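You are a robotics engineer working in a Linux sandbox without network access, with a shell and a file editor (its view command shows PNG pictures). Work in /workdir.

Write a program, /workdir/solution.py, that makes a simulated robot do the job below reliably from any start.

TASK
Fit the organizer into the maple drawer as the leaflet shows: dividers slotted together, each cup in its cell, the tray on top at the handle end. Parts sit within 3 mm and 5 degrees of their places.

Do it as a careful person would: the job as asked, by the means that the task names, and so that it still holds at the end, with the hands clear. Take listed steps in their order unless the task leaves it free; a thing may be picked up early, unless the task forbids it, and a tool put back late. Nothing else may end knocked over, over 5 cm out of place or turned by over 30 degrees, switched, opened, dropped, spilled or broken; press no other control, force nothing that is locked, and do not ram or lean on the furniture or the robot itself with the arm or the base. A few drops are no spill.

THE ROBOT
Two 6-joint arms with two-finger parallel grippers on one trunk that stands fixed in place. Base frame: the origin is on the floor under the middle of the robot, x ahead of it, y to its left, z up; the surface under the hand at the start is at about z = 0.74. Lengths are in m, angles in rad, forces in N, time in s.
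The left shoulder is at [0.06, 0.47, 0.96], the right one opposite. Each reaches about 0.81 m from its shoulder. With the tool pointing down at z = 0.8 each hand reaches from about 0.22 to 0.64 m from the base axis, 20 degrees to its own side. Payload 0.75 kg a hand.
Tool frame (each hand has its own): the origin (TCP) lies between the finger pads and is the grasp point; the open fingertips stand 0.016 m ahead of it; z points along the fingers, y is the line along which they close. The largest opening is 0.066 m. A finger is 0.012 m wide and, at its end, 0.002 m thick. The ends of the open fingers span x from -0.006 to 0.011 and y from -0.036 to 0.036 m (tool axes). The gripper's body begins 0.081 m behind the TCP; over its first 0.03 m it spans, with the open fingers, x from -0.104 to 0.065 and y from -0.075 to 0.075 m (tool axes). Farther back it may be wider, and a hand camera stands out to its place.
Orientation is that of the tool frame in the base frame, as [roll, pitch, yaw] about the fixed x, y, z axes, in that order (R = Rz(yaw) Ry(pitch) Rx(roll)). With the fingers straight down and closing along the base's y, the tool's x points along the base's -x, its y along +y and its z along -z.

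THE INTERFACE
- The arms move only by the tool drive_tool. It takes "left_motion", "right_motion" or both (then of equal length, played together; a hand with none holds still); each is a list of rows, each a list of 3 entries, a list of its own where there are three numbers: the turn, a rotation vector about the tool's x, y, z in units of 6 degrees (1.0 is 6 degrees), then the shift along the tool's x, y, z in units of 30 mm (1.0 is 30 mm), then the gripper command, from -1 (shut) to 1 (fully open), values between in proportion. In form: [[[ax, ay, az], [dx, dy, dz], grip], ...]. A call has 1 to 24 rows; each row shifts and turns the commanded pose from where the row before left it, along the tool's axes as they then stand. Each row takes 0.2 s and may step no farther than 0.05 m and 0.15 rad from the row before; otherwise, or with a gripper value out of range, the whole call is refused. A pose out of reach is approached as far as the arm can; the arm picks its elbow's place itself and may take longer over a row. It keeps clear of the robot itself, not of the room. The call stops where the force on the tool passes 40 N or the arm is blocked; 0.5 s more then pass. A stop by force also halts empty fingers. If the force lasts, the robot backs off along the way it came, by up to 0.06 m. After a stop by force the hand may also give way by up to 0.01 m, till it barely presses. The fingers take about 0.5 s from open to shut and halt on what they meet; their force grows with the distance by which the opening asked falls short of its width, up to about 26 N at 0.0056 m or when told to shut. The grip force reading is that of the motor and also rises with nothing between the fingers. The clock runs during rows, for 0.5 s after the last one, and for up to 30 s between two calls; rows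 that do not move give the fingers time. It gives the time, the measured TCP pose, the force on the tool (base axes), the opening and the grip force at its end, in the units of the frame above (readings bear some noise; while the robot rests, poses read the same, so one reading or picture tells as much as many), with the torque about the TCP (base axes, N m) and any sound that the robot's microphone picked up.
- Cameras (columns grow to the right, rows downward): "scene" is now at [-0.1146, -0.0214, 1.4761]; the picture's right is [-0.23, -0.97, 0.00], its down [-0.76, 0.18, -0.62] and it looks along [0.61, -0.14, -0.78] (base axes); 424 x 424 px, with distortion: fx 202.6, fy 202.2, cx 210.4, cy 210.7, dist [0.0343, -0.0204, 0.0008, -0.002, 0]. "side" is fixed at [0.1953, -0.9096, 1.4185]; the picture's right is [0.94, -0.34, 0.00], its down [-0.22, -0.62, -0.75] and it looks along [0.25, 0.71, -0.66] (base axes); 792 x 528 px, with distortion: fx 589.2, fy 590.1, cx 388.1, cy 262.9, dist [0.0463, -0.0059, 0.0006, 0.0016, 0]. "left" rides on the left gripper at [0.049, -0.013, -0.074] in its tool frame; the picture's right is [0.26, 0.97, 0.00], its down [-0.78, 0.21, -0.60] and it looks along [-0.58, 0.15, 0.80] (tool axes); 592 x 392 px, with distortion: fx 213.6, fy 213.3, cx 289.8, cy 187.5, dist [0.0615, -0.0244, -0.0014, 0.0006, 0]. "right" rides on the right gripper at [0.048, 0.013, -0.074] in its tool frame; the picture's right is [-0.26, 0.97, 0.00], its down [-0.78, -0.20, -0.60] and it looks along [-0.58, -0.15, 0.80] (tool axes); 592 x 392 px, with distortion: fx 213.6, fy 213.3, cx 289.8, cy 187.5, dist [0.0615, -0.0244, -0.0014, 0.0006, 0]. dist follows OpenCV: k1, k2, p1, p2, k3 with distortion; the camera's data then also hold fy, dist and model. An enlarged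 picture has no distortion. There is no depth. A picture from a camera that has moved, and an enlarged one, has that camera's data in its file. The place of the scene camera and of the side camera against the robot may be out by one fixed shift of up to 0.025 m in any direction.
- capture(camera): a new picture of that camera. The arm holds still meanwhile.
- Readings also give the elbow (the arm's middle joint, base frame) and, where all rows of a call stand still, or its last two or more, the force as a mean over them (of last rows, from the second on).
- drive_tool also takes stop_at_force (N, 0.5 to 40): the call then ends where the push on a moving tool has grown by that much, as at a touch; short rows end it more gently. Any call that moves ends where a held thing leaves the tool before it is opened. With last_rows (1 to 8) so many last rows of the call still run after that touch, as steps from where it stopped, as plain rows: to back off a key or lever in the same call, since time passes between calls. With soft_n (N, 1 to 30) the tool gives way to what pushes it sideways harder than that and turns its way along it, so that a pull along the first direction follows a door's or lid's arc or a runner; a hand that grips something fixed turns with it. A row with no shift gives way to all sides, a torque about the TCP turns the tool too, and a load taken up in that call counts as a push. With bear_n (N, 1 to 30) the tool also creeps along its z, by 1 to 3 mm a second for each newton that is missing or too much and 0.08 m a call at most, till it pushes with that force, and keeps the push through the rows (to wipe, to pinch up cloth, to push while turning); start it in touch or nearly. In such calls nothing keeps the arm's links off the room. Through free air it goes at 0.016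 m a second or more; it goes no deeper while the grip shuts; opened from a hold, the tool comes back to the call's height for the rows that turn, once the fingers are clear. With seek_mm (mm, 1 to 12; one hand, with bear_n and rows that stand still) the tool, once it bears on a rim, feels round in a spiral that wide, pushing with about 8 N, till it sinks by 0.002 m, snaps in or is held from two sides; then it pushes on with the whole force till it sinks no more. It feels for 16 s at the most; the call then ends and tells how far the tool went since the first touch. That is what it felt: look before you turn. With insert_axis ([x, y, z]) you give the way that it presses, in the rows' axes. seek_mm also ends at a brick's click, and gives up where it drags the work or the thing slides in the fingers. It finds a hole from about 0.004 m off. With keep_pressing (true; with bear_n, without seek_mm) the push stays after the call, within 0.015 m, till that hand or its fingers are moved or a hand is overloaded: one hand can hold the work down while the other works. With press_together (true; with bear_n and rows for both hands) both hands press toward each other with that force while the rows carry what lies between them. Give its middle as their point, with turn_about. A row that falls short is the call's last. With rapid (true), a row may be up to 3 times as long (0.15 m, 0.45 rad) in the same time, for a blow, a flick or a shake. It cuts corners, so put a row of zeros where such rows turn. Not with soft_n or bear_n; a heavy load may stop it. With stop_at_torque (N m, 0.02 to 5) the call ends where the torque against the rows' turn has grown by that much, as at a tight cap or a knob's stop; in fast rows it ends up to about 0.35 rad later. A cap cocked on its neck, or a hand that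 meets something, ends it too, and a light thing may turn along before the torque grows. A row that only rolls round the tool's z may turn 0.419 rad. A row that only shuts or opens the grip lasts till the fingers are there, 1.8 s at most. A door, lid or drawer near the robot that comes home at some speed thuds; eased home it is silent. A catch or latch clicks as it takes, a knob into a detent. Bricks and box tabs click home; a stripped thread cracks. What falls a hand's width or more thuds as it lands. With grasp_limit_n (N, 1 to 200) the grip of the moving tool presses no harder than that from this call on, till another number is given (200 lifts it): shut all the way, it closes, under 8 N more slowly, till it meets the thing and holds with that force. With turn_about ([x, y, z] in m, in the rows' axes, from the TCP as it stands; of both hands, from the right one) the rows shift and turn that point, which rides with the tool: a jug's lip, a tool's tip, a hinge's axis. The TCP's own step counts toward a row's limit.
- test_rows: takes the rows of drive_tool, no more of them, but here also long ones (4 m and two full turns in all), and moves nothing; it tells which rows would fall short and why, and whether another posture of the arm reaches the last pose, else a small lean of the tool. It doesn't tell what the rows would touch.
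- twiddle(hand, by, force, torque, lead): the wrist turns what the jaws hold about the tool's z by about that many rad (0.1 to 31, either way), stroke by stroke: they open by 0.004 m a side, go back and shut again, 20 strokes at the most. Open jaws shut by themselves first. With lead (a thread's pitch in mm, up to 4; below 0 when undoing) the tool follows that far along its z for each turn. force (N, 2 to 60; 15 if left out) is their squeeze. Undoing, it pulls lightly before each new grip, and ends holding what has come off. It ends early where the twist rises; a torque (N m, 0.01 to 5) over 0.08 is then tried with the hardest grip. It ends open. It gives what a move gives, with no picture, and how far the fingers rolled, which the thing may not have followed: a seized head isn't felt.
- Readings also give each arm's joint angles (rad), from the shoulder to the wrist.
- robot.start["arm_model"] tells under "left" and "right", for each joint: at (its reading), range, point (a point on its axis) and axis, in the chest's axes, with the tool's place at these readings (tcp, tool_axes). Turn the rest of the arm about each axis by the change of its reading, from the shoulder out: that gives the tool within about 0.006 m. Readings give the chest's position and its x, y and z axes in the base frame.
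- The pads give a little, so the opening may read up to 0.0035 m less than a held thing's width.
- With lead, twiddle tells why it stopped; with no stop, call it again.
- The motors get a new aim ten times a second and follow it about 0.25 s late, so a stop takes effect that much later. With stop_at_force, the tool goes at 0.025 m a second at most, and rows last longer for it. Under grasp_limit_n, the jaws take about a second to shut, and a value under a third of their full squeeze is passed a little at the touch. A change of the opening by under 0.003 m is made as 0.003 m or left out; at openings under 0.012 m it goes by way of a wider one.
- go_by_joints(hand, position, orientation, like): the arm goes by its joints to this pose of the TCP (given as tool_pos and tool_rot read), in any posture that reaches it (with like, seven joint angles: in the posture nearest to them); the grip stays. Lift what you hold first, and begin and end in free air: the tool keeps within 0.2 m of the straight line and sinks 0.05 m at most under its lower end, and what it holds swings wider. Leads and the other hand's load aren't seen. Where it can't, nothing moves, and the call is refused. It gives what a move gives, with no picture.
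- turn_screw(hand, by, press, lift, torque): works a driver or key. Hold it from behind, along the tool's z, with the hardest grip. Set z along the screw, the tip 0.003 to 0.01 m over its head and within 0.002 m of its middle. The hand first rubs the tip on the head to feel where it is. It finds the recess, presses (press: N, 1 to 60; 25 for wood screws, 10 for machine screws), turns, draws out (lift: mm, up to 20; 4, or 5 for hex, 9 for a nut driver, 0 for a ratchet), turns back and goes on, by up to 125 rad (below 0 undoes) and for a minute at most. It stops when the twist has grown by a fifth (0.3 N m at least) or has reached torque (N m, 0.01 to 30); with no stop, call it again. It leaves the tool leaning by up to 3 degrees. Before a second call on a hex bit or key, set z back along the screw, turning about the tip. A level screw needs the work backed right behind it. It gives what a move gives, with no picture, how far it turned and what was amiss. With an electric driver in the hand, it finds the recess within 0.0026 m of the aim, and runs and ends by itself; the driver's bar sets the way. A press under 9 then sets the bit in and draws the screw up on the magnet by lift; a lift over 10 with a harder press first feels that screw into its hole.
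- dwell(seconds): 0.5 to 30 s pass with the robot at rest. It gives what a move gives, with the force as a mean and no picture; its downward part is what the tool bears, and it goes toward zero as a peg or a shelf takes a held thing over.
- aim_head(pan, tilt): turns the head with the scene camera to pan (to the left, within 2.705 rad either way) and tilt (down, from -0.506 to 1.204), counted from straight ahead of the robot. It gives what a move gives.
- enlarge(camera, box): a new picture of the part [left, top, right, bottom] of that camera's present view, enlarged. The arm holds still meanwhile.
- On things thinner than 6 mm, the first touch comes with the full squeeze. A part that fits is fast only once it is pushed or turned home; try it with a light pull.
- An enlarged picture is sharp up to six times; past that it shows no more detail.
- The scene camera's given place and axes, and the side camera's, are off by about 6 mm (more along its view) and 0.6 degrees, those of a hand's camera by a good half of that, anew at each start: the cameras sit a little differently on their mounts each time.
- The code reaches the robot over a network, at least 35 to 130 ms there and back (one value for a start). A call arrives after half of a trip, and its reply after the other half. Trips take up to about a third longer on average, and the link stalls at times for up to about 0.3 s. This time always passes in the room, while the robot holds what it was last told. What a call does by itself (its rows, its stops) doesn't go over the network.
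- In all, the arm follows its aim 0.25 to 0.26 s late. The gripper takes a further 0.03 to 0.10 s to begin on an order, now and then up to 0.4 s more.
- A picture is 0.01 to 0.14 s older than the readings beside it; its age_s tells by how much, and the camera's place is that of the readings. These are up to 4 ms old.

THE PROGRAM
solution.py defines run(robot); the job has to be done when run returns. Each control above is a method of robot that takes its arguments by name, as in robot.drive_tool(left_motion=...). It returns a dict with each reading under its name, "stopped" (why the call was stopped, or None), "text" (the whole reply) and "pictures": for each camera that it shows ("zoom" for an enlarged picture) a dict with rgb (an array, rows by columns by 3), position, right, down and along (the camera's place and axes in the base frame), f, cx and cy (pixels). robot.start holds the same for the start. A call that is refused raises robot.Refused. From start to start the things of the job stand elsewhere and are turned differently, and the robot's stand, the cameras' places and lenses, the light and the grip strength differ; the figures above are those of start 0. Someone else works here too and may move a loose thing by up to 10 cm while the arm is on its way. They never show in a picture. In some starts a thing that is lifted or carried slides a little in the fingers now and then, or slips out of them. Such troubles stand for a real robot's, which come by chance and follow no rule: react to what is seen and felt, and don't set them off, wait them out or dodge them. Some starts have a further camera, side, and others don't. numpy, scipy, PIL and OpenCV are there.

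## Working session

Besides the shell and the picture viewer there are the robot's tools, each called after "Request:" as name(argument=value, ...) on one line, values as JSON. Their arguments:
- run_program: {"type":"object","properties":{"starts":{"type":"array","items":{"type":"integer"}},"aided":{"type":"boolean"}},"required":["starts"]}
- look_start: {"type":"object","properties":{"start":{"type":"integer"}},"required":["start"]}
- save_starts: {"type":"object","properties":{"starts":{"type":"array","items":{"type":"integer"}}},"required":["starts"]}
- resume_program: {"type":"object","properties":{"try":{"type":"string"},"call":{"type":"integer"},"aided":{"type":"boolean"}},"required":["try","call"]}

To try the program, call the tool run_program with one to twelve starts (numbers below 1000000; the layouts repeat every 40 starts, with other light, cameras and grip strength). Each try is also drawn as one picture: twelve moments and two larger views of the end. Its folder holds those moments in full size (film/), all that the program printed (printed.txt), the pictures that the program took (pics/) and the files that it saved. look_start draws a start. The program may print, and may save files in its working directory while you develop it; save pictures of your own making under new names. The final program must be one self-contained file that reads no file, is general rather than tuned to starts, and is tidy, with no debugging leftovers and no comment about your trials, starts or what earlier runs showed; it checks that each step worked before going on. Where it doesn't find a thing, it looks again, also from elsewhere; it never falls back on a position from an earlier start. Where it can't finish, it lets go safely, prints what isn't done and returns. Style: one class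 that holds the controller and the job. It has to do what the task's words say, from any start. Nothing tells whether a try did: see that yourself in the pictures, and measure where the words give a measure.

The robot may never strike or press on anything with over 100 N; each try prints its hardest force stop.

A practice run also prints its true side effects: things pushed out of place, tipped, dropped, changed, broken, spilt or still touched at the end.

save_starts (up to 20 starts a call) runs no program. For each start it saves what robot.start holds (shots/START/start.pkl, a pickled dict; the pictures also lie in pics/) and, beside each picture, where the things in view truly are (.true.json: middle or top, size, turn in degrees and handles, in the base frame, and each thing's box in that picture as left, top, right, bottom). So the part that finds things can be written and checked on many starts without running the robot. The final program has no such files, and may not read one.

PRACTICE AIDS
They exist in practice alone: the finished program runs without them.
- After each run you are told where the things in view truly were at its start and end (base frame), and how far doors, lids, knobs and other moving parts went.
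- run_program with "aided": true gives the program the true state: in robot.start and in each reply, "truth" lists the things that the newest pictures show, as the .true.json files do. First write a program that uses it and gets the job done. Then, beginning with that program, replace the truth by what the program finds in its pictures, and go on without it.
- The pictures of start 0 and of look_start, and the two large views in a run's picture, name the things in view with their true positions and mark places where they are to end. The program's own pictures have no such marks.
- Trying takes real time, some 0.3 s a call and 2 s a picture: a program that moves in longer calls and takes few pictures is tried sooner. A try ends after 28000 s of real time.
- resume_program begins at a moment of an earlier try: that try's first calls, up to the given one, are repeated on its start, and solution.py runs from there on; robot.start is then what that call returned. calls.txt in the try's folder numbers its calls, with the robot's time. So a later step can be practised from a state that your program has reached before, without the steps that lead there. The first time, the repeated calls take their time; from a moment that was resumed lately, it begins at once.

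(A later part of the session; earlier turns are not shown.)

Request:
run_program(starts=[7,8,24,17,21,16], aided=true)

```text
start 7: the program ran to its end; ended at 364 s after 252 calls; force stops 0; side effects: none; picture: runs/035_start7/film.png
truly, at the start (base frame, m): maple drawer case middle [0.525, -0.065, 0.79], turned 107.0 degrees; long divider middle [0.557, 0.348, 0.766], turned -9.0 degrees; cross divider middle [0.545, 0.264, 0.766], turned -9.0 degrees; long divider middle [0.551, 0.306, 0.766], turned -9.0 degrees; cross divider middle [0.538, 0.223, 0.766], turned -9.0 degrees; blue organizer cup middle [0.64, -0.362, 0.776], turned 169.0 degrees; white organizer cup middle [0.461, -0.34, 0.776], turned 64.0 degrees; sliding top tray middle [0.493, -0.487, 0.756], turned -99.0 degrees; divider board middle [0.548, 0.285, 0.75], turned -99.0 degrees
truly, at the end (base frame, m): maple drawer case middle [0.518, -0.068, 0.79], turned 109.0 degrees; long divider middle [0.557, 0.348, 0.766], turned -9.0 degrees; cross divider middle [0.545, 0.264, 0.766], turned -9.0 degrees; long divider middle [0.551, 0.306, 0.766], turned -9.0 degrees; cross divider middle [0.538, 0.223, 0.766], turned -9.0 degrees; blue organizer cup middle [0.557, 0.03, 0.778], turned -161.0 degrees; white organizer cup middle [0.461, -0.34, 0.776], turned 64.0 degrees; sliding top tray middle [0.493, -0.487, 0.756], turned -99.0 degrees; divider board middle [0.548, 0.285, 0.75], turned -99.0 degrees; cup board middle [0.592, -0.415, 0.743], turned -101.0 degrees
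Every part is in its place.
real 651 cpu 93 calls 252 sim 360.1

start 8: the program ran to its end; ended at 313 s after 202 calls; force stops 0; side effects: none; picture: runs/035_start8/film.png
truly, at the start (base frame, m): maple drawer case middle [0.481, -0.024, 0.79], turned -87.0 degrees; long divider middle [0.502, 0.365, 0.766], turned -2.0 degrees; cross divider middle [0.499, 0.281, 0.766], turned -2.0 degrees; long divider middle [0.501, 0.323, 0.766], turned -2.0 degrees; cross divider middle [0.497, 0.239, 0.766], turned -2.0 degrees; blue organizer cup middle [0.574, -0.27, 0.776], turned 102.0 degrees; white organizer cup middle [0.377, -0.307, 0.776], turned 110.0 degrees; sliding top tray middle [0.461, -0.444, 0.757], turned -111.0 degrees; cup board middle [0.483, -0.358, 0.743], turned -84.0 degrees; divider board middle [0.5, 0.302, 0.75], turned -92.0 degrees
truly, at the end (base frame, m): maple drawer case middle [0.481, -0.024, 0.79], turned -87.0 degrees; long divider middle [0.502, 0.365, 0.766], turned -2.0 degrees; cross divider middle [0.499, 0.281, 0.766], turned -2.0 degrees; long divider middle [0.501, 0.323, 0.766], turned -2.0 degrees; cross divider middle [0.497, 0.239, 0.766], turned -2.0 degrees; blue organizer cup middle [0.417, -0.108, 0.778], turned -87.0 degrees; white organizer cup middle [0.377, -0.307, 0.776], turned 110.0 degrees; sliding top tray middle [0.459, -0.443, 0.757], turned -112.0 degrees; divider board middle [0.5, 0.302, 0.75], turned -92.0 degrees; cup board middle [0.483, -0.358, 0.743], turned -84.0 degrees
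Every part is in its place.
real 563 cpu 83 calls 202 sim 308.4

start 24: the program ran to its end; ended at 318 s after 213 calls; force stops 0; side effects: none; picture: runs/035_start24/film.png
truly, at the start (base frame, m): maple drawer case middle [0.487, 0.035, 0.79], turned -82.0 degrees; long divider middle [0.511, 0.417, 0.766], turned 1.0 degrees; cross divider middle [0.513, 0.333, 0.766], turned 1.0 degrees; long divider middle [0.512, 0.375, 0.766], turned 1.0 degrees; cross divider middle [0.514, 0.291, 0.766], turned 1.0 degrees; blue organizer cup middle [0.566, -0.247, 0.776], turned -25.0 degrees; white organizer cup middle [0.415, -0.288, 0.776], turned 84.0 degrees; sliding top tray middle [0.452, -0.393, 0.757], turned 80.0 degrees; cup board middle [0.448, -0.31, 0.743], turned -85.0 degrees; divider board middle [0.513, 0.354, 0.75], turned -89.0 degrees
truly, at the end (base frame, m): maple drawer case middle [0.487, 0.035, 0.79], turned -82.0 degrees; long divider middle [0.511, 0.417, 0.766], turned 1.0 degrees; cross divider middle [0.513, 0.333, 0.766], turned 1.0 degrees; long divider middle [0.512, 0.375, 0.766], turned 1.0 degrees; cross divider middle [0.514, 0.291, 0.766], turned 1.0 degrees; blue organizer cup middle [0.43, -0.054, 0.778], turned -82.0 degrees; white organizer cup middle [0.415, -0.288, 0.776], turned 84.0 degrees; sliding top tray middle [0.452, -0.393, 0.757], turned 80.0 degrees; divider board middle [0.513, 0.354, 0.75], turned -89.0 degrees; cup board middle [0.448, -0.31, 0.743], turned -85.0 degrees
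blue cup: the blue cup isn't where it was
Every part is in its place.
real 528 cpu 80 calls 213 sim 314.4

start 17: the program ran to its end; ended at 643 s after 433 calls; force stops 0; side effects: none; picture: runs/035_start17/film.png
truly, at the start (base frame, m): maple drawer case middle [0.555, -0.071, 0.79], turned -90.0 degrees; long divider middle [0.562, 0.347, 0.766], turned -8.0 degrees; cross divider middle [0.55, 0.264, 0.766], turned -8.0 degrees; long divider middle [0.556, 0.306, 0.766], turned -8.0 degrees; cross divider middle [0.544, 0.222, 0.766], turned -8.0 degrees; blue organizer cup middle [0.689, -0.309, 0.774], turned 176.0 degrees; white organizer cup middle [0.467, -0.327, 0.776], turned -94.0 degrees; sliding top tray middle [0.522, -0.479, 0.757], turned -103.0 degrees; divider board middle [0.553, 0.285, 0.75], turned -98.0 degrees
truly, at the end (base frame, m): maple drawer case middle [0.555, -0.07, 0.79], turned -90.0 degrees; long divider middle [0.562, 0.347, 0.766], turned -8.0 degrees; cross divider middle [0.55, 0.264, 0.766], turned -8.0 degrees; long divider middle [0.556, 0.306, 0.766], turned -8.0 degrees; cross divider middle [0.544, 0.222, 0.766], turned -8.0 degrees; blue organizer cup middle [0.486, -0.149, 0.778], turned 180.0 degrees; white organizer cup middle [0.467, -0.327, 0.776], turned -94.0 degrees; sliding top tray middle [0.522, -0.479, 0.757], turned -103.0 degrees; cup board middle [0.529, -0.407, 0.743], turned -88.0 degrees; divider board middle [0.553, 0.285, 0.75], turned -98.0 degrees
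blue cup: the blue cup isn't where it was
Every part is in its place.
real 1181 cpu 187 calls 433 sim 638.2

start 21: the program ran to its end; ended at 285 s after 175 calls; force stops 0; side effects: none; picture: runs/035_start21/film.png
truly, at the start (base frame, m): maple drawer case middle [0.576, -0.061, 0.79], turned -93.0 degrees; long divider middle [0.575, 0.352, 0.766], turned -3.0 degrees; cross divider middle [0.57, 0.268, 0.766], turned -3.0 degrees; long divider middle [0.573, 0.31, 0.766], turned -3.0 degrees; cross divider middle [0.568, 0.226, 0.766], turned -3.0 degrees; blue organizer cup middle [0.747, -0.351, 0.774], turned -105.0 degrees; white organizer cup middle [0.511, -0.331, 0.776], turned -102.0 degrees; sliding top tray middle [0.585, -0.465, 0.757], turned -101.0 degrees
truly, at the end (base frame, m): maple drawer case middle [0.576, -0.061, 0.79], turned -93.0 degrees; long divider middle [0.575, 0.352, 0.766], turned -3.0 degrees; cross divider middle [0.57, 0.268, 0.766], turned -3.0 degrees; long divider middle [0.573, 0.31, 0.766], turned -3.0 degrees; cross divider middle [0.568, 0.226, 0.766], turned -3.0 degrees; blue organizer cup middle [0.503, -0.138, 0.778], turned -3.0 degrees; white organizer cup middle [0.511, -0.331, 0.776], turned -102.0 degrees; sliding top tray middle [0.585, -0.465, 0.757], turned -101.0 degrees; divider board middle [0.571, 0.289, 0.75], turned -93.0 degrees; cup board middle [0.595, -0.419, 0.743], turned -101.0 degrees
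blue cup: no way to carry it
Every part is in its place.
real 440 cpu 55 calls 175 sim 281.2

start 16: the program ran to its end; ended at 266 s after 176 calls; force stops 0; side effects: none; picture: runs/035_start16/film.png
truly, at the start (base frame, m): maple drawer case middle [0.489, -0.113, 0.79], turned -91.0 degrees; long divider middle [0.532, 0.272, 0.766], turned 2.0 degrees; cross divider middle [0.535, 0.188, 0.766], turned 2.0 degrees; long divider middle [0.534, 0.23, 0.766], turned 2.0 degrees; cross divider middle [0.537, 0.146, 0.766], turned 2.0 degrees; blue organizer cup middle [0.644, -0.362, 0.776], turned 103.0 degrees; white organizer cup middle [0.427, -0.403, 0.775], turned 120.0 degrees; sliding top tray middle [0.547, -0.533, 0.757], turned -99.0 degrees; divider board middle [0.535, 0.209, 0.75], turned -88.0 degrees; cup board middle [0.594, -0.451, 0.743], turned -82.0 degrees
truly, at the end (base frame, m): maple drawer case middle [0.489, -0.113, 0.79], turned -91.0 degrees; long divider middle [0.532, 0.272, 0.766], turned 2.0 degrees; cross divider middle [0.535, 0.188, 0.766], turned 2.0 degrees; long divider middle [0.534, 0.23, 0.766], turned 2.0 degrees; cross divider middle [0.537, 0.146, 0.766], turned 2.0 degrees; blue organizer cup middle [0.419, -0.192, 0.778], turned -91.0 degrees; white organizer cup middle [0.427, -0.403, 0.775], turned 120.0 degrees; sliding top tray middle [0.547, -0.533, 0.757], turned -99.0 degrees; divider board middle [0.535, 0.209, 0.75], turned -88.0 degrees; cup board middle [0.594, -0.451, 0.743], turned -82.0 degrees
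Every part is in its place.
real 468 cpu 60 calls 176 sim 262.8
```

```bash
cd /workdir; for s in 7 8 24 21 16; do echo == $s; grep -h 'STAGE\|PLAN\|RAKE\|PRINT\|SET_DOWN' runs/035_start$s/dev.txt | cut -c1-170; grep 'vs truth' runs/035_start$s/dev.txt | tail -1 | cut -c1-220; done; echo == 17; cut -c1-190 runs/035_start17/dev.txt | grep -v ' mv \|jaws\|travel' | sed -n '/STAGE/,$p' | head -120
```

```text
== 7
[93] STAGE lying [ 0.59 -0.39  0.82] [-0.22  0.91  0.34] 30
[129] PLAN blue cup 0.2s cost 5.8 right tip [  0. -16.  49.] z [ 0.    0.94 -0.34] w 56 z 0.008
[148] PLAN blue cup 0.0s cost 1.0 right tip [  0. -16.  50.] z [-0.    0.94 -0.34] w 0 z 0.008
[185] PLAN blue cup 0.1s cost 2.2 left tip [  8. -26.  44.] z [ 0.5   0.   -0.87] w 3 z 0.008
[206] PLAN blue cup 0.0s cost 0.1 left tip [  9. -25.  45.] z [ 0.51  0.02 -0.86] w 0 z 0.008
[252] PRINT Every part is in its place.
[252]   look 4.9s slr bc:72/80/81 D:93/95/87 = 0.76 [447, 448, 449] inn [-0.1 -0.  -0.1 -0.   0.1  0.1]  rel [-0.2 -0.4  0.2  0.  -0.2 -0.1] sd [0.2 0.2 0.2 0.2 0.2 0.4]  vs truth [1 0 0] tilt 0
== 8
[75] STAGE lying [ 0.6  -0.58  0.82] [-0.1   0.94  0.33] 25
[109] PLAN blue cup 4.6s cost 16.5 right tip [ 0.  0. 16.] z [0. 0. 1.] w 53 > tip [-12.   0.  50.] z [ 0.5   0.   -0.87] w 56 at [ 0.38 -0.1   0.99]
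[128] PLAN blue cup 3.5s cost 17.0 right tip [ 1. -2. 15.] z [ 0.01 -0.01  1.  ] w 0 > tip [-12.   0.  50.] z [ 0.5   0.   -0.87] w 56 at [ 0.38 -0.1   0.99]
[151] PLAN blue cup 0.4s cost 8.4 left tip [-13.   1.  50.] z [ 0.48  0.06 -0.88] w 0 z 0.030
[202] PRINT Every part is in its place.
[202]   look 3.1s slr bc:90/83/98 D:91/85/94 = 0.91 [534, 532, 537] inn [-0.   0.1 -0.1  0.  -0.   0.2]  rel [ 0.7 -0.2 -0.  -0.3 -0.2  0.1] sd [0.2 0.2 0.1 0.2 0.2 0.3]  vs truth [-7 -1  0] tilt 0
== 24
[92] STAGE lying [ 0.62 -0.25  0.81] [-0.13 -0.99  0.08] 310
[124] PLAN blue cup 0.3s cost 1.2 right tip [ 0.  0. 44.] z [ 0.    0.34 -0.94] w 55 z 0.008
[136] PRINT blue cup: the blue cup isn't where it was
[147] PLAN blue cup 0.3s cost 2.0 right tip [  0. -26.  44.] z [-0.26  0.   -0.97] w 3 z 0.008
[166] PLAN blue cup 0.0s cost 0.0 right tip [ -1. -26.  44.] z [-0.26  0.02 -0.96] w 0 z 0.008
[213] PRINT Every part is in its place.
[213]   look 3.5s slr bc:88/91/97 D:90/89/95 = 0.91 [531, 531, 532] inn [-0.  -0.1 -0.1  0.  -0.  -0.1]  rel [ 0.2  1.2  0.3  0.  -0.2 -0.5] sd [0.2 0.2 0.1 0.2 0.2 0.3]  vs truth [-1 -2  0] tilt 0
== 21
[63] STAGE far [ 0.75 -0.36  0.74] 0.775
[83] RAKE ['blue cup'] t=162.4
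[95] PRINT blue cup: no way to carry it
[104] PLAN blue cup 0.3s cost 2.9 right tip [-26.   0.  44.] z [ 0.   -0.5  -0.87] w 3 z 0.008
[123] PLAN blue cup 0.0s cost 0.1 right tip [-27.  -1.  42.] z [ 0.02 -0.49 -0.87] w 0 z 0.008
[175] PRINT Every part is in its place.
[175]   look 3.5s slr bc:56/92/97 D:93/90/96 = 0.83 [531, 532, 532] inn [-0.1  0.  -0.1  0.   0.  -0.1]  rel [ 1.1  0.5  0.  -0.1 -0.4  0.3] sd [0.2 0.2 0.2 0.2 0.2 0.3]  vs truth [3 2 0] tilt 0
== 16
[77] STAGE lying [ 0.81 -0.51  0.81] [-0.92 -0.26  0.31] 492
[104] PLAN blue cup 1.1s cost 0.9 right tip [ 0.  0. 44.] z [ 0.   -0.5  -0.87] w 55 z 0.008
[124] PLAN blue cup 0.0s cost 0.1 right tip [ 0.  2. 43.] z [ 0.01 -0.49 -0.87] w 0 z 0.008
[176] PRINT Every part is in its place.
[176]   look 5.1s slr bc:83/86/89 D:96/87/93 = 0.85 [524, 526, 526] inn [-0.1  0.6  0.2  0.6  0.1 -0.1]  rel [-0.2 -1.  -0.1 -0.6 -0.  -0.4] sd [0.2 0.2 0.2 0.2 0.2 0.3]  vs truth [-3  0  0] tilt 0
== 17
[79] STAGE lying [ 0.63 -0.34  0.8 ] [-0.68 -0.71  0.15] 1
[82] FORGET ['blue cup'] t=153.1
[85] FORGET ['blue cup'] t=161.4
[85] INSTALL ['blue cup'] t=161.4
[88] LOCATE ['blue cup'] t=161.4
[93]   look 1.1s slr bc:49/49/52 = 0.49 [-20, -25, -45, 27] inn [ 0.6  -0.36  0.74]   vs truth [-4  0 -2] tilt 89
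[97]   look 0.3s slr bc:31/19/3 = 0.17 [-38] inn [ 0.55 -0.34  0.74]   vs truth [-57  21   0] tilt 89
[102]   look 0.6s slr bc:29/2/11 = 0.00 [-45, -35, -41] inn [ 0.77 -0.27  0.74]   vs truth [166  91   0] tilt 89
[107]   look 2.5s slr bc:91/94/83 = 0.87 [60, 60, 65, 64, 60] inn [ 0.59 -0.4   0.77]   vs truth [ 5 -8 -6] tilt 89
[110]   look 0.5s slr bc:93/94/80 = 0.87 [61, 61] inn [-0.7 -0.4  0.3  0.   0.1 -0. ]   vs truth [ 5 -8 -6] tilt 89
[110] PLAN blue cup 4.1s cost 18.0 right tip [ 0.  8. 25.] z [ 0.   -1.    0.09] w 54 > tip [ 0.  0. 16.] z [0.09 0.   1.  ] w 53 at [ 0.36 -0.07  0.98]
[110] GRASP ['blue cup', 'right'] t=181.3
[114]   look 0.6s slr bc:86/68/68 = 0.73 [31, 51] inn [ 3.7  1.9 -1.5 -2.  -0.5 -0.9]   vs truth [ 2 -7 -3] tilt 89
[118]   look 0.4s slr bc:84/67/67 = 0.71 [50, 50] inn [ 0.2  0.2 -0.1  0.2  0.2  0.2]   vs truth [ 2 -7 -3] tilt 89
[124]   look 0.4s slr bc:88/50/64 = 0.68 [41, 44] inn [-0.2  0.1  0.1  0.1  0.1  0.1]   vs truth [ 1 -7 -3] tilt 89
[129]   look 0.5s slr bc:57/48/76 = 0.60 [37, 39] inn [-1.   0.4  0.1 -0.   0.3 -0.7]   vs truth [ 0 -5 -3] tilt 89
[129] PLAN blue cup 2.8s cost 18.3 right tip [ 1.  7. 25.] z [ 0.01 -1.    0.09] w 0 > tip [ 0.  0. 16.] z [-0.09  0.    1.  ] w 53 at [ 0.35 -0.08  0.98]
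[129] HAND_OVER ['blue cup'] t=206.0
[134]   look 0.5s slr bc:59/36/68 = 0.54 [34, 34] inn [ 0.   1.3 -0.1  0.9  0.1 -0.4]   vs truth [ 0  0 -4] tilt 44
[134] GRASP ['blue cup', 'left'] t=215.7
[139]   look 0.9s slr bc:47/63/66 = 0.59 [39, 42] inn [-0.2  2.5 -1.   2.4 -0.1 -0.4]   vs truth [ 0  0 -2] tilt 44
[143]   look 0.5s slr bc:47/61/74 = 0.60 [37, 35] inn [ 0.  -0.   0.  -0.5  0.1  0.3]   vs truth [ 0  0 -2] tilt 44
[148]   look 0.6s slr bc:65/69/54 = 0.61 [16, 27] inn [ 0.3 -1.4 -1.3 -2.2 -0.6 -0.3]   vs truth [0 1 0] tilt 44
[155]   look 0.4s sl bc:67/59 = 0.60 [18, 23] inn [-0.2  0.1  0.3  1.  -0.5  0.2]   vs truth [0 0 0] tilt 44
[155] PLAN blue cup 1.0s cost 6.9 left tip [ 0.  0. 16.] z [-0.08  0.02  1.  ] w 0 > tip [ 0.  0. 44.] z [ 0.    0.26 -0.97] w 55 at [0.39 0.09 1.02]
[155] HAND_OVER ['blue cup'] t=241.5
[159]   look 0.7s sl bc:35/61 = 0.47 [13, 12] inn [ 1.2 -0.4 -0.9 -0.7 -4.   0.3]   vs truth [2 0 1] tilt 103
[159] GRASP ['blue cup', 'right'] t=250.9
[164]   look 0.6s slr bc:36/63/49 = 0.49 [17, 16] inn [-0.3 -0.2 -0.3 -1.4  0.4 -0.3]   vs truth [ 1  0 -1] tilt 103
[169]   look 0.5s slr bc:41/55/53 = 0.49 [19, 19] inn [-0.2 -0.1 -0.  -0.2  0.3 -0.2]   vs truth [ 2  0 -2] tilt 103
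[173]   look 0.8s slr bc:55/66/56 = 0.58 [28, 26] inn [-1.1 -0.8  0.4 -2.4  1.6 -1.2]   vs truth [ 1  0 -2] tilt 103
[180]   look 0.9s slr bc:78/65/65 = 0.68 [54, 55] inn [-4.2  1.5 -0.2  0.2  4.   1.1]   vs truth [ 0  0 -1] tilt 102
[180] PLAN blue cup 0.0s cost 0.0 right tip [ 1. -1. 45.] z [ 0.07  0.3  -0.95] w 0 z 0.008
[180] PUT ['blue cup'] t=276.6
[186]   look 3.5s slr bc:64/70/73 D:84/87/91 = 0.68 [381, 371] inn [-0.2 -0.1  1.2  1.7  0.8  0.4]  rel [  1.1   2.7 119.3   2.1   0.8   0.4] sd [0.2 0.2 0.2 0.1 0.2 0.2]  vs truth [-3 -1  0
[191]   look 1.5s slr bc:65/70/75 D:82/85/90 = 0.70 [343, 340] inn [ 0.1  0.1 -0.2 -0.1 -0.1  0.1]  rel [ 0.4  2.3 49.7 -0.  -0.1 -0.2] sd [0.2 0.2 0.2 0.1 0.2 0.2]  vs truth [-3 -1  0] tilt
[197]   look 1.9s slr bc:36/57/63 D:85/86/81 = 0.56 [313, 313] inn [ 0.4  1.5 -0.6  0.7  0.   0.1]  rel [ 1.6 -0.1 26.7  0.5  0.1 -0.1] sd [0.3 0.3 0.2 0.2 0.3 0.2]  vs truth [-2 -3 -1] tilt
[201]   look 1.8s slr bc:33/60/62 D:84/85/84 = 0.57 [302, 311] inn [-0.2  0.9 -0.8  0.1  0.4  0.5]  rel [-1.5  1.9  8.4  0.5  0.8  0.5] sd [0.3 0.3 0.2 0.2 0.3 0.2]  vs truth [-1 -2 -1] tilt
[206]   look 1.8s slr bc:33/50/52 D:81/85/81 = 0.49 [289, 292] inn [-0.4 -0.7  0.2 -0.5  0.5  0.4]  rel [-1.  -1.   0.8 -0.6  0.7  0.4] sd [0.3 0.4 0.2 0.2 0.3 0.2]  vs truth [-1 -2 -2] tilt
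[212]   look 1.9s slr bc:33/47/51 D:83/86/81 = 0.47 [298, 296] inn [-0.2 -0.4  0.3  0.1  0.1  0.2]  rel [-1.2 -0.5  3.2  0.1  0.3  0. ] sd [0.4 0.3 0.2 0.2 0.3 0.2]  vs truth [-1 -2 -1] tilt
[214] LET_GO ['blue cup', 'drawer'] t=322.5
[217] INSPECT ['blue cup'] t=330.2
[220]   look 7.0s slr bc:71/50/59 D:90/89/93 = 0.59 [492, 491, 492] inn [ 1.3 -0.5 -2.6 -1.  -2.3 -4.1]  rel [ 1.9  0.  -1.5 -1.  -2.5 -4.1] sd [0.2 0.2 0.2 0.2 0.2 0.4]  vs truth [-1 -3 -1]
[220] INSTALL ['blue cup'] t=330.2
[223]   look 1.7s slr D:91/89/95 bc:75/53/65 = 0.91 [500, 500] inn [-0.1  0.2 -0.  -0.  -0.   0. ]   vs truth [-1 -2  0] tilt 0
[223] PLAN blue cup 0.5s cost 0.1 right tip [ 0.  0. 44.] z [ 0.    0.17 -0.98] w 55 z 0.008
[223] GRASP ['blue cup', 'right'] t=330.2
[227]   look 1.5s slr D:83/88/87 bc:62/50/51 = 0.85 [356, 356] inn [ 0.   0.1  0.   0.  -0.   0. ]   vs truth [-1 -2  0] tilt 0
[231]   look 1.6s slr D:86/87/85 bc:48/44/47 = 0.85 [346, 345] inn [-0. -0.  0. -0. -0.  0.]   vs truth [-1 -2  0] tilt 0
[236]   look 1.3s slr D:85/87/84 bc:36/50/49 = 0.84 [318, 314] inn [ 0. -0.  0.  0. -0.  0.]   vs truth [-1 -2  0] tilt 0
[241]   look 1.1s slr bc:69/58/59 = 0.61 [38, 29] inn [-3.3 -1.9  2.2 -0.   4.7  3.7]  rel [ -3.7  -1.7 120.7  -1.2   2.2   0.1] sd [0.2 0.2 0.1 0.1 0.2 0.2]  vs truth [-3 -2  0] tilt 180
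[241] PLAN blue cup 0.0s cost 0.0 right tip [-0.  2. 43.] z [ 0.09  0.17 -0.98] w 0 z 0.008
[241] PUT ['blue cup'] t=359.4
[245]   look 1.8s slr bc:66/67/65 D:84/87/82 = 0.64 [371, 371] inn [ 0.1  0.1 -0.7 -0.3  0.2 -0.3]  rel [  1.3   0.9 116.5  -0.8   0.1  -0.4] sd [0.2 0.1 0.2 0.1 0.2 0.2]  vs truth [-2 -2  0
[254]   look 2.1s slr bc:54/62/63 D:81/87/84 = 0.59 [327, 328] inn [-0.   0.  -0.6 -0.4  0.1 -0.2]  rel [ 0.5 -0.4 48.8 -0.7 -0.1 -0.2] sd [0.2 0.2 0.2 0.1 0.2 0.2]  vs truth [-3 -2 -1] tilt
[258]   look 2.4s slr bc:50/62/67 D:82/88/86 = 0.61 [337, 341] inn [ 0.1  1.7 -0.7  1.1 -0.1 -0.1]  rel [-2.8  0.2 27.6  1.   0.1  0.3] sd [0.2 0.2 0.2 0.2 0.2 0.2]  vs truth [-1 -2 -1] tilt
[262]   look 2.3s slr bc:47/56/48 D:84/86/83 = 0.48 [316, 315] inn [ 0.1  0.4 -0.5  0.1 -0.2  0.3]  rel [ 0.2 -0.7  6.4  0.2 -0.4  0.6] sd [0.3 0.3 0.2 0.2 0.3 0.2]  vs truth [-1 -2 -2] tilt
[269]   look 3.2s slr bc:69/60/45 D:86/86/86 = 0.51 [313, 322] inn [-0.1 -0.9  1.1 -0.3  0.2 -0.4]  rel [ 0.6 -1.4  0.4 -0.5  0.2 -0.3] sd [0.5 0.5 0.5 0.5 0.4 0.3]  vs truth [-2 -3  0] tilt
[274]   look 1.8s slr bc:45/62/49 D:86/86/84 = 0.50 [319, 323] inn [ 0.1  0.5 -1.1 -0.5  0.1 -0.1]  rel [ 0.5  0.5 -0.2 -0.4  0.3 -0.2] sd [0.4 0.3 0.2 0.2 0.4 0.2]  vs truth [-1 -3 -2] tilt
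[275] LET_GO ['blue cup', 'drawer'] t=400.9
[278] INSPECT ['blue cup'] t=408.7
[281]   look 6.2s slr bc:67/52/63 D:90/89/94 = 0.61 [468, 482, 484] inn [ 3.7 -2.  -1.3 -1.8 -4.1 -3.9]  rel [ 4.  -1.8 -1.  -1.9 -4.1 -3.8] sd [0.3 0.3 0.2 0.3 0.2 0.4]  vs truth [-2 -3 -1]
[281] INSTALL ['blue cup'] t=408.7
[284]   look 1.3s slr D:91/89/94 bc:70/57/69 = 0.90 [502, 501] inn [ 0.  -0.1 -0.   0.   0.  -0. ]   vs truth [-1 -3  0] tilt 0
[284] PLAN blue cup 0.4s cost 0.6 right tip [ 0. 26. 44.] z [-0.17  0.   -0.98] w 3 z 0.008
[284] GRASP ['blue cup', 'right'] t=408.7
[290]   look 1.3s slr D:87/86/86 bc:67/52/30 = 0.85 [348, 350] inn [-0.1  0.3 -0.   0.  -0.   0. ]   vs truth [-1 -3  0] tilt 0
[294]   look 1.2s slr D:87/86/88 bc:65/47/23 = 0.86 [341, 341] inn [-0.1  0.1 -0.   0.  -0.  -0. ]   vs truth [-1 -3  0] tilt 0
[300]   look 1.2s slr D:87/85/84 bc:7/0/17 = 0.84 [294, 296] inn [-0.   0.2 -0.   0.   0.   0. ]   vs truth [-1 -3  0] tilt 0
[300] FORGET ['blue cup'] t=436.2
[300] PRINT blue cup: the blue cup isn't where it was
[304] INSTALL ['blue cup'] t=449.0
[307] LOCATE ['blue cup'] t=449.0
[310]   look 0.5s slr bc:58/36/57 = 0.50 [14] inn [ 0.49 -0.15  0.74]  rel [ 1.1  5.6 -3.6 -1.6 -4.7 -5.5] sd [0.3 0.9 0.9 0.2 0.2 0.3]  vs truth [ 1 -4 -3] tilt 180
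[310]   look 2.0s slr bc:100/84/95 = 0.90 [19, 27, -178, 14, 14, 65] inn [ 0.49 -0.15  0.81]  rel [   3.1   -5.3   57.9   -5.7 -177.8    0.7] sd [0.2 0.2 0.2 0.2 0.2 0.3]  vs truth [ 0 -4 -2
[310] INSPECT ['blue cup'] t=449.0
[313]   look 6.3s slr bc:85/96/97 D:90/88/93 = 0.92 [478, 498, 487] inn [-0.4  0.7 -1.6 -0.5 -1.4 -0.8]  rel [   3.6   -4.6   59.4   -4.5 -179.2    0. ] sd [0.1 0.1 0.1 0.3 0.2 0.4]  vs trut
[313] INSTALL ['blue cup'] t=449.0
[316]   look 1.4s slr D:90/89/93 bc:90/96/97 = 0.89 [523, 523] inn [-0. -0. -0.  0.  0.  0.]   vs truth [-1 -3  0] tilt 0
[316] PLAN blue cup 3.2s cost 18.8 right tip [ 0.  0. 16.] z [ 0.   -0.26  0.97] w 53 > tip [ 8.  0. 25.] z [-1.  0.  0.] w 54 at [0.35 0.09 0.98]
[316] GRASP ['blue cup', 'right'] t=449.0
[320]   look 1.3s slr D:85/87/84 bc:76/92/100 = 0.84 [368, 369] inn [-0.1 -0.  -0.   0.   0.  -0. ]   vs truth [-1 -3  0] tilt 0
[324]   look 1.6s slr D:84/87/81 bc:73/80/100 = 0.83 [358, 358] inn [ 0. -0.  0.  0. -0.  0.]   vs truth [-1 -3  0] tilt 0
[330]   look 1.3s slr D:84/86/84 bc:30/81/93 = 0.84 [327, 327] inn [ 0. -0. -0.  0.  0. -0.]   vs truth [-1 -3  0] tilt 0
[335]   look 0.9s slr bc:91/66/94 = 0.81 [59, 58] inn [ 0.2  0.5  0.6  1.7 -0.6 -0.2]  rel [  -5.     2.7  183.8 -177.5    3.6    0.1] sd [0.2 0.2 0.2 0.1 0.2 0.2]  vs truth [-1 -3  0] tilt 
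[335]   look 2.1s slr bc:89/66/92 = 0.80 [61, 31, 5, 4, 3, 32] inn [ 0. -0.  0. -0. -0.  0.]  rel [  -5.     2.6  183.8 -177.4    3.6    0.1] sd [0.2 0.1 0.1 0.1 0.2 0.2]  vs truth [-1 -3  0
[335] PLAN blue cup 2.7s cost 19.0 right tip [-0.  1. 16.] z [ 0.01 -0.23  0.97] w 0 > tip [ 8.  0. 25.] z [-1.  0.  0.] w 54 at [0.35 0.08 0.98]
[335] HAND_OVER ['blue cup'] t=484.0
[340]   look 0.5s slr bc:79/45/78 = 0.62 [31, 31] inn [-0.1 -0.4  0.2 -0.6 -0.  -0.1]   vs truth [ 1  0 -3] tilt 137
[340]   look 2.3s slr bc:73/88/40 = 0.63 [38, -5, 0, 2, 17, 15] inn [ 0.4  0.2 -4.  -0.7 -0.1 -1. ]   vs truth [-1 -2  0] tilt 137
[340] GRASP ['blue cup', 'left'] t=497.3
[344]   look 0.8s slr bc:79/44/80 = 0.63 [38, 38] inn [ 0.  -0.  -0.1 -0.1  0.   0. ]   vs truth [ 1 -1 -3] tilt 137
[344]   look 2.6s slr bc:69/43/80 = 0.61 [36, -1, 34, -13, 15, 24] inn [ 0.   0.  -0.1  0.1 -0.   0. ]   vs truth [ 1 -1 -3] tilt 137
[350]   look 0.9s slr bc:79/64/77 = 0.70 [40, 38] inn [-0.   0.  -0.1  0.  -0.   0.1]   vs truth [ 1 -1 -3] tilt 137
[350]   look 4.3s slr bc:71/65/78 = 0.70 [48, 7, -19, 3, 10, 15] inn [ 0.  -0.   0.1  0.  -0.   0. ]   vs truth [ 1 -1 -3] tilt 137
[355]   look 0.5s slr bc:75/78/77 = 0.76 [47, 48] inn [ 0.1 -0.   0.2  0.2 -0.1 -0.1]   vs truth [ 1 -1 -2] tilt 136
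[355]   look 2.0s slr bc:83/77/77 = 0.76 [50, 5, 15, -8, 4, 20] inn [ 0.   0.  -0.1 -0.  -0.  -0. ]   vs truth [ 1 -1 -2] tilt 136
[363]   look 0.5s slr bc:92/60/66 = 0.72 [63, 62] inn [-0.1  0.7 -0.4 -0.4 -0.4 -0.2]   vs truth [ 1 -1 -3] tilt 136
[363]   look 2.6s slr bc:91/61/61 = 0.70 [65, 18, 21, -14, -3, 5] inn [-0.  0.  0.  0. -0.  0.]   vs truth [ 1 -1 -3] tilt 136
[363] PLAN blue cup 0.8s cost 6.0 left tip [ 8. -1. 25.] z [-1.   -0.    0.01] w 0 > tip [ 0.  0. 44.] z [ 0.    0.09 -1.  ] w 55 at [0.39 0.11 0.94]
[363] HAND_OVER ['blue cup'] t=537.5
[368]   look 0.6s slr bc:72/61/29 = 0.53 [26, 41] inn [ 2.4  0.  -3.  -0.3 -0.2 -0.2]   vs truth [-1 -2  1] tilt 46
[368]   look 2.7s slr bc:72/75/28 = 0.57 [42, 5, 8, 6, 17, 24] inn [ 0.2 -1.1  0.1 -0.8 -0.3 -0.1]   vs truth [-1 -2  1] tilt 46
[368] GRASP ['blue cup', 'right'] t=550.9
[373]   look 0.6s slr bc:86/51/90 = 0.75 [81, 81] inn [-0.1 -0.3 -0.7 -0.1  0.9  0.8]   vs truth [ 0 -1 -1] tilt 46
[377]   look 1.0s slr bc:63/52/58 = 0.56 [40, 39] inn [ 0.9 -0.2  0.2 -0.2 -1.1 -0.3]   vs truth [ 0 -2  0] tilt 46
[377]   look 2.1s slr bc:52/73/66 = 0.65 [50, 22, 10, 11, 10, 35] inn [-0.5 -0.6  0.4 -0.1 -1.  -1.1]   vs truth [ 0 -3 -1] tilt 46
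[383]   look 0.8s slr bc:76/67/65 = 0.67 [46, 45] inn [-0.  -0.2  0.1 -0.1  0.  -0. ]   vs truth [ 1 -2  0] tilt 46
[383]   look 2.2s slr bc:81/65/66 = 0.68 [52, 14, 20, 16, 22, 25] inn [-0.1 -0.2  0.  -0.1  0.1  0.2]   vs truth [ 1 -2  0] tilt 46
[390]   look 0.5s slr bc:73/92/67 = 0.77 [68, 67] inn [-0.2 -1.7 -0.1  0.1  0.4  0.6]   vs truth [ 0 -2  0] tilt 46
[390]   look 2.6s slr bc:73/94/68 = 0.78 [71, -10, 6, -22, 14, 25] inn [ 0.  -0.   0.  -0.1 -0.1  0. ]   vs truth [ 0 -2  0] tilt 46
[390] PLAN blue cup 0.0s cost 0.0 right tip [-0.  1. 46.] z [ 0.01  0.09 -1.  ] w 0 z 0.008
[390] PUT ['blue cup'] t=585.5
[395]   look 1.2s slr bc:71/93/89 D:84/83/79 = 0.83 [410, 410] inn [ 0.3  0.1  0.4  0.4 -0.3 -0.1]  rel [ -0.9   1.1 116.6   0.3   0.1  -0.2] sd [0.2 0.1 0.2 0.1 0.2 0.2]  vs truth [-1 -2  1
[402]   look 1.7s slr bc:53/84/82 D:85/88/86 = 0.73 [394, 393] inn [ 0.3 -0.2 -0.  -0.2 -0.3 -0. ]  rel [ 1.3  1.1 47.4 -0.2 -0.6 -0.2] sd [0.2 0.2 0.2 0.2 0.2 0.2]  vs truth [-1 -2  1] tilt
[407]   look 2.7s slr bc:64/77/82 D:84/87/85 = 0.75 [376, 380] inn [ 0.7  1.7 -0.2  1.4 -0.6 -0.3]  rel [ 1.2  0.8 28.4  1.5 -0.6 -0.2] sd [0.2 0.2 0.2 0.2 0.2 0.2]  vs truth [ 0 -3  0] tilt
[411]   look 1.7s slr bc:71/78/76 D:84/89/87 = 0.73 [362, 363] inn [ 0.1 -0.6 -0.2 -0.5 -0.2  0. ]  rel [ 0.1 -0.8  8.7 -0.4 -0.1 -0. ] sd [0.3 0.3 0.2 0.2 0.3 0.2]  vs truth [-1 -2  0] tilt
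[417]   look 2.2s slr bc:47/78/76 D:85/89/87 = 0.69 [357, 354] inn [-0.3 -0.2  0.2 -0.2  0.3  0.1]  rel [-1.4  1.2  2.9  0.1  0.6  0.2] sd [0.3 0.3 0.2 0.2 0.3 0.2]  vs truth [-1 -2  0] tilt
[424]   look 1.4s slr bc:53/69/71 D:85/88/85 = 0.65 [345, 353] inn [ 0.2 -0.   0.   0.  -0.2  0. ]  rel [-0.4  0.2  1.8  0.1  0.  -0.2] sd [0.3 0.3 0.2 0.2 0.3 0.2]  vs truth [-1 -3  0] tilt
[424] LET_GO ['blue cup', 'drawer'] t=628.5
```

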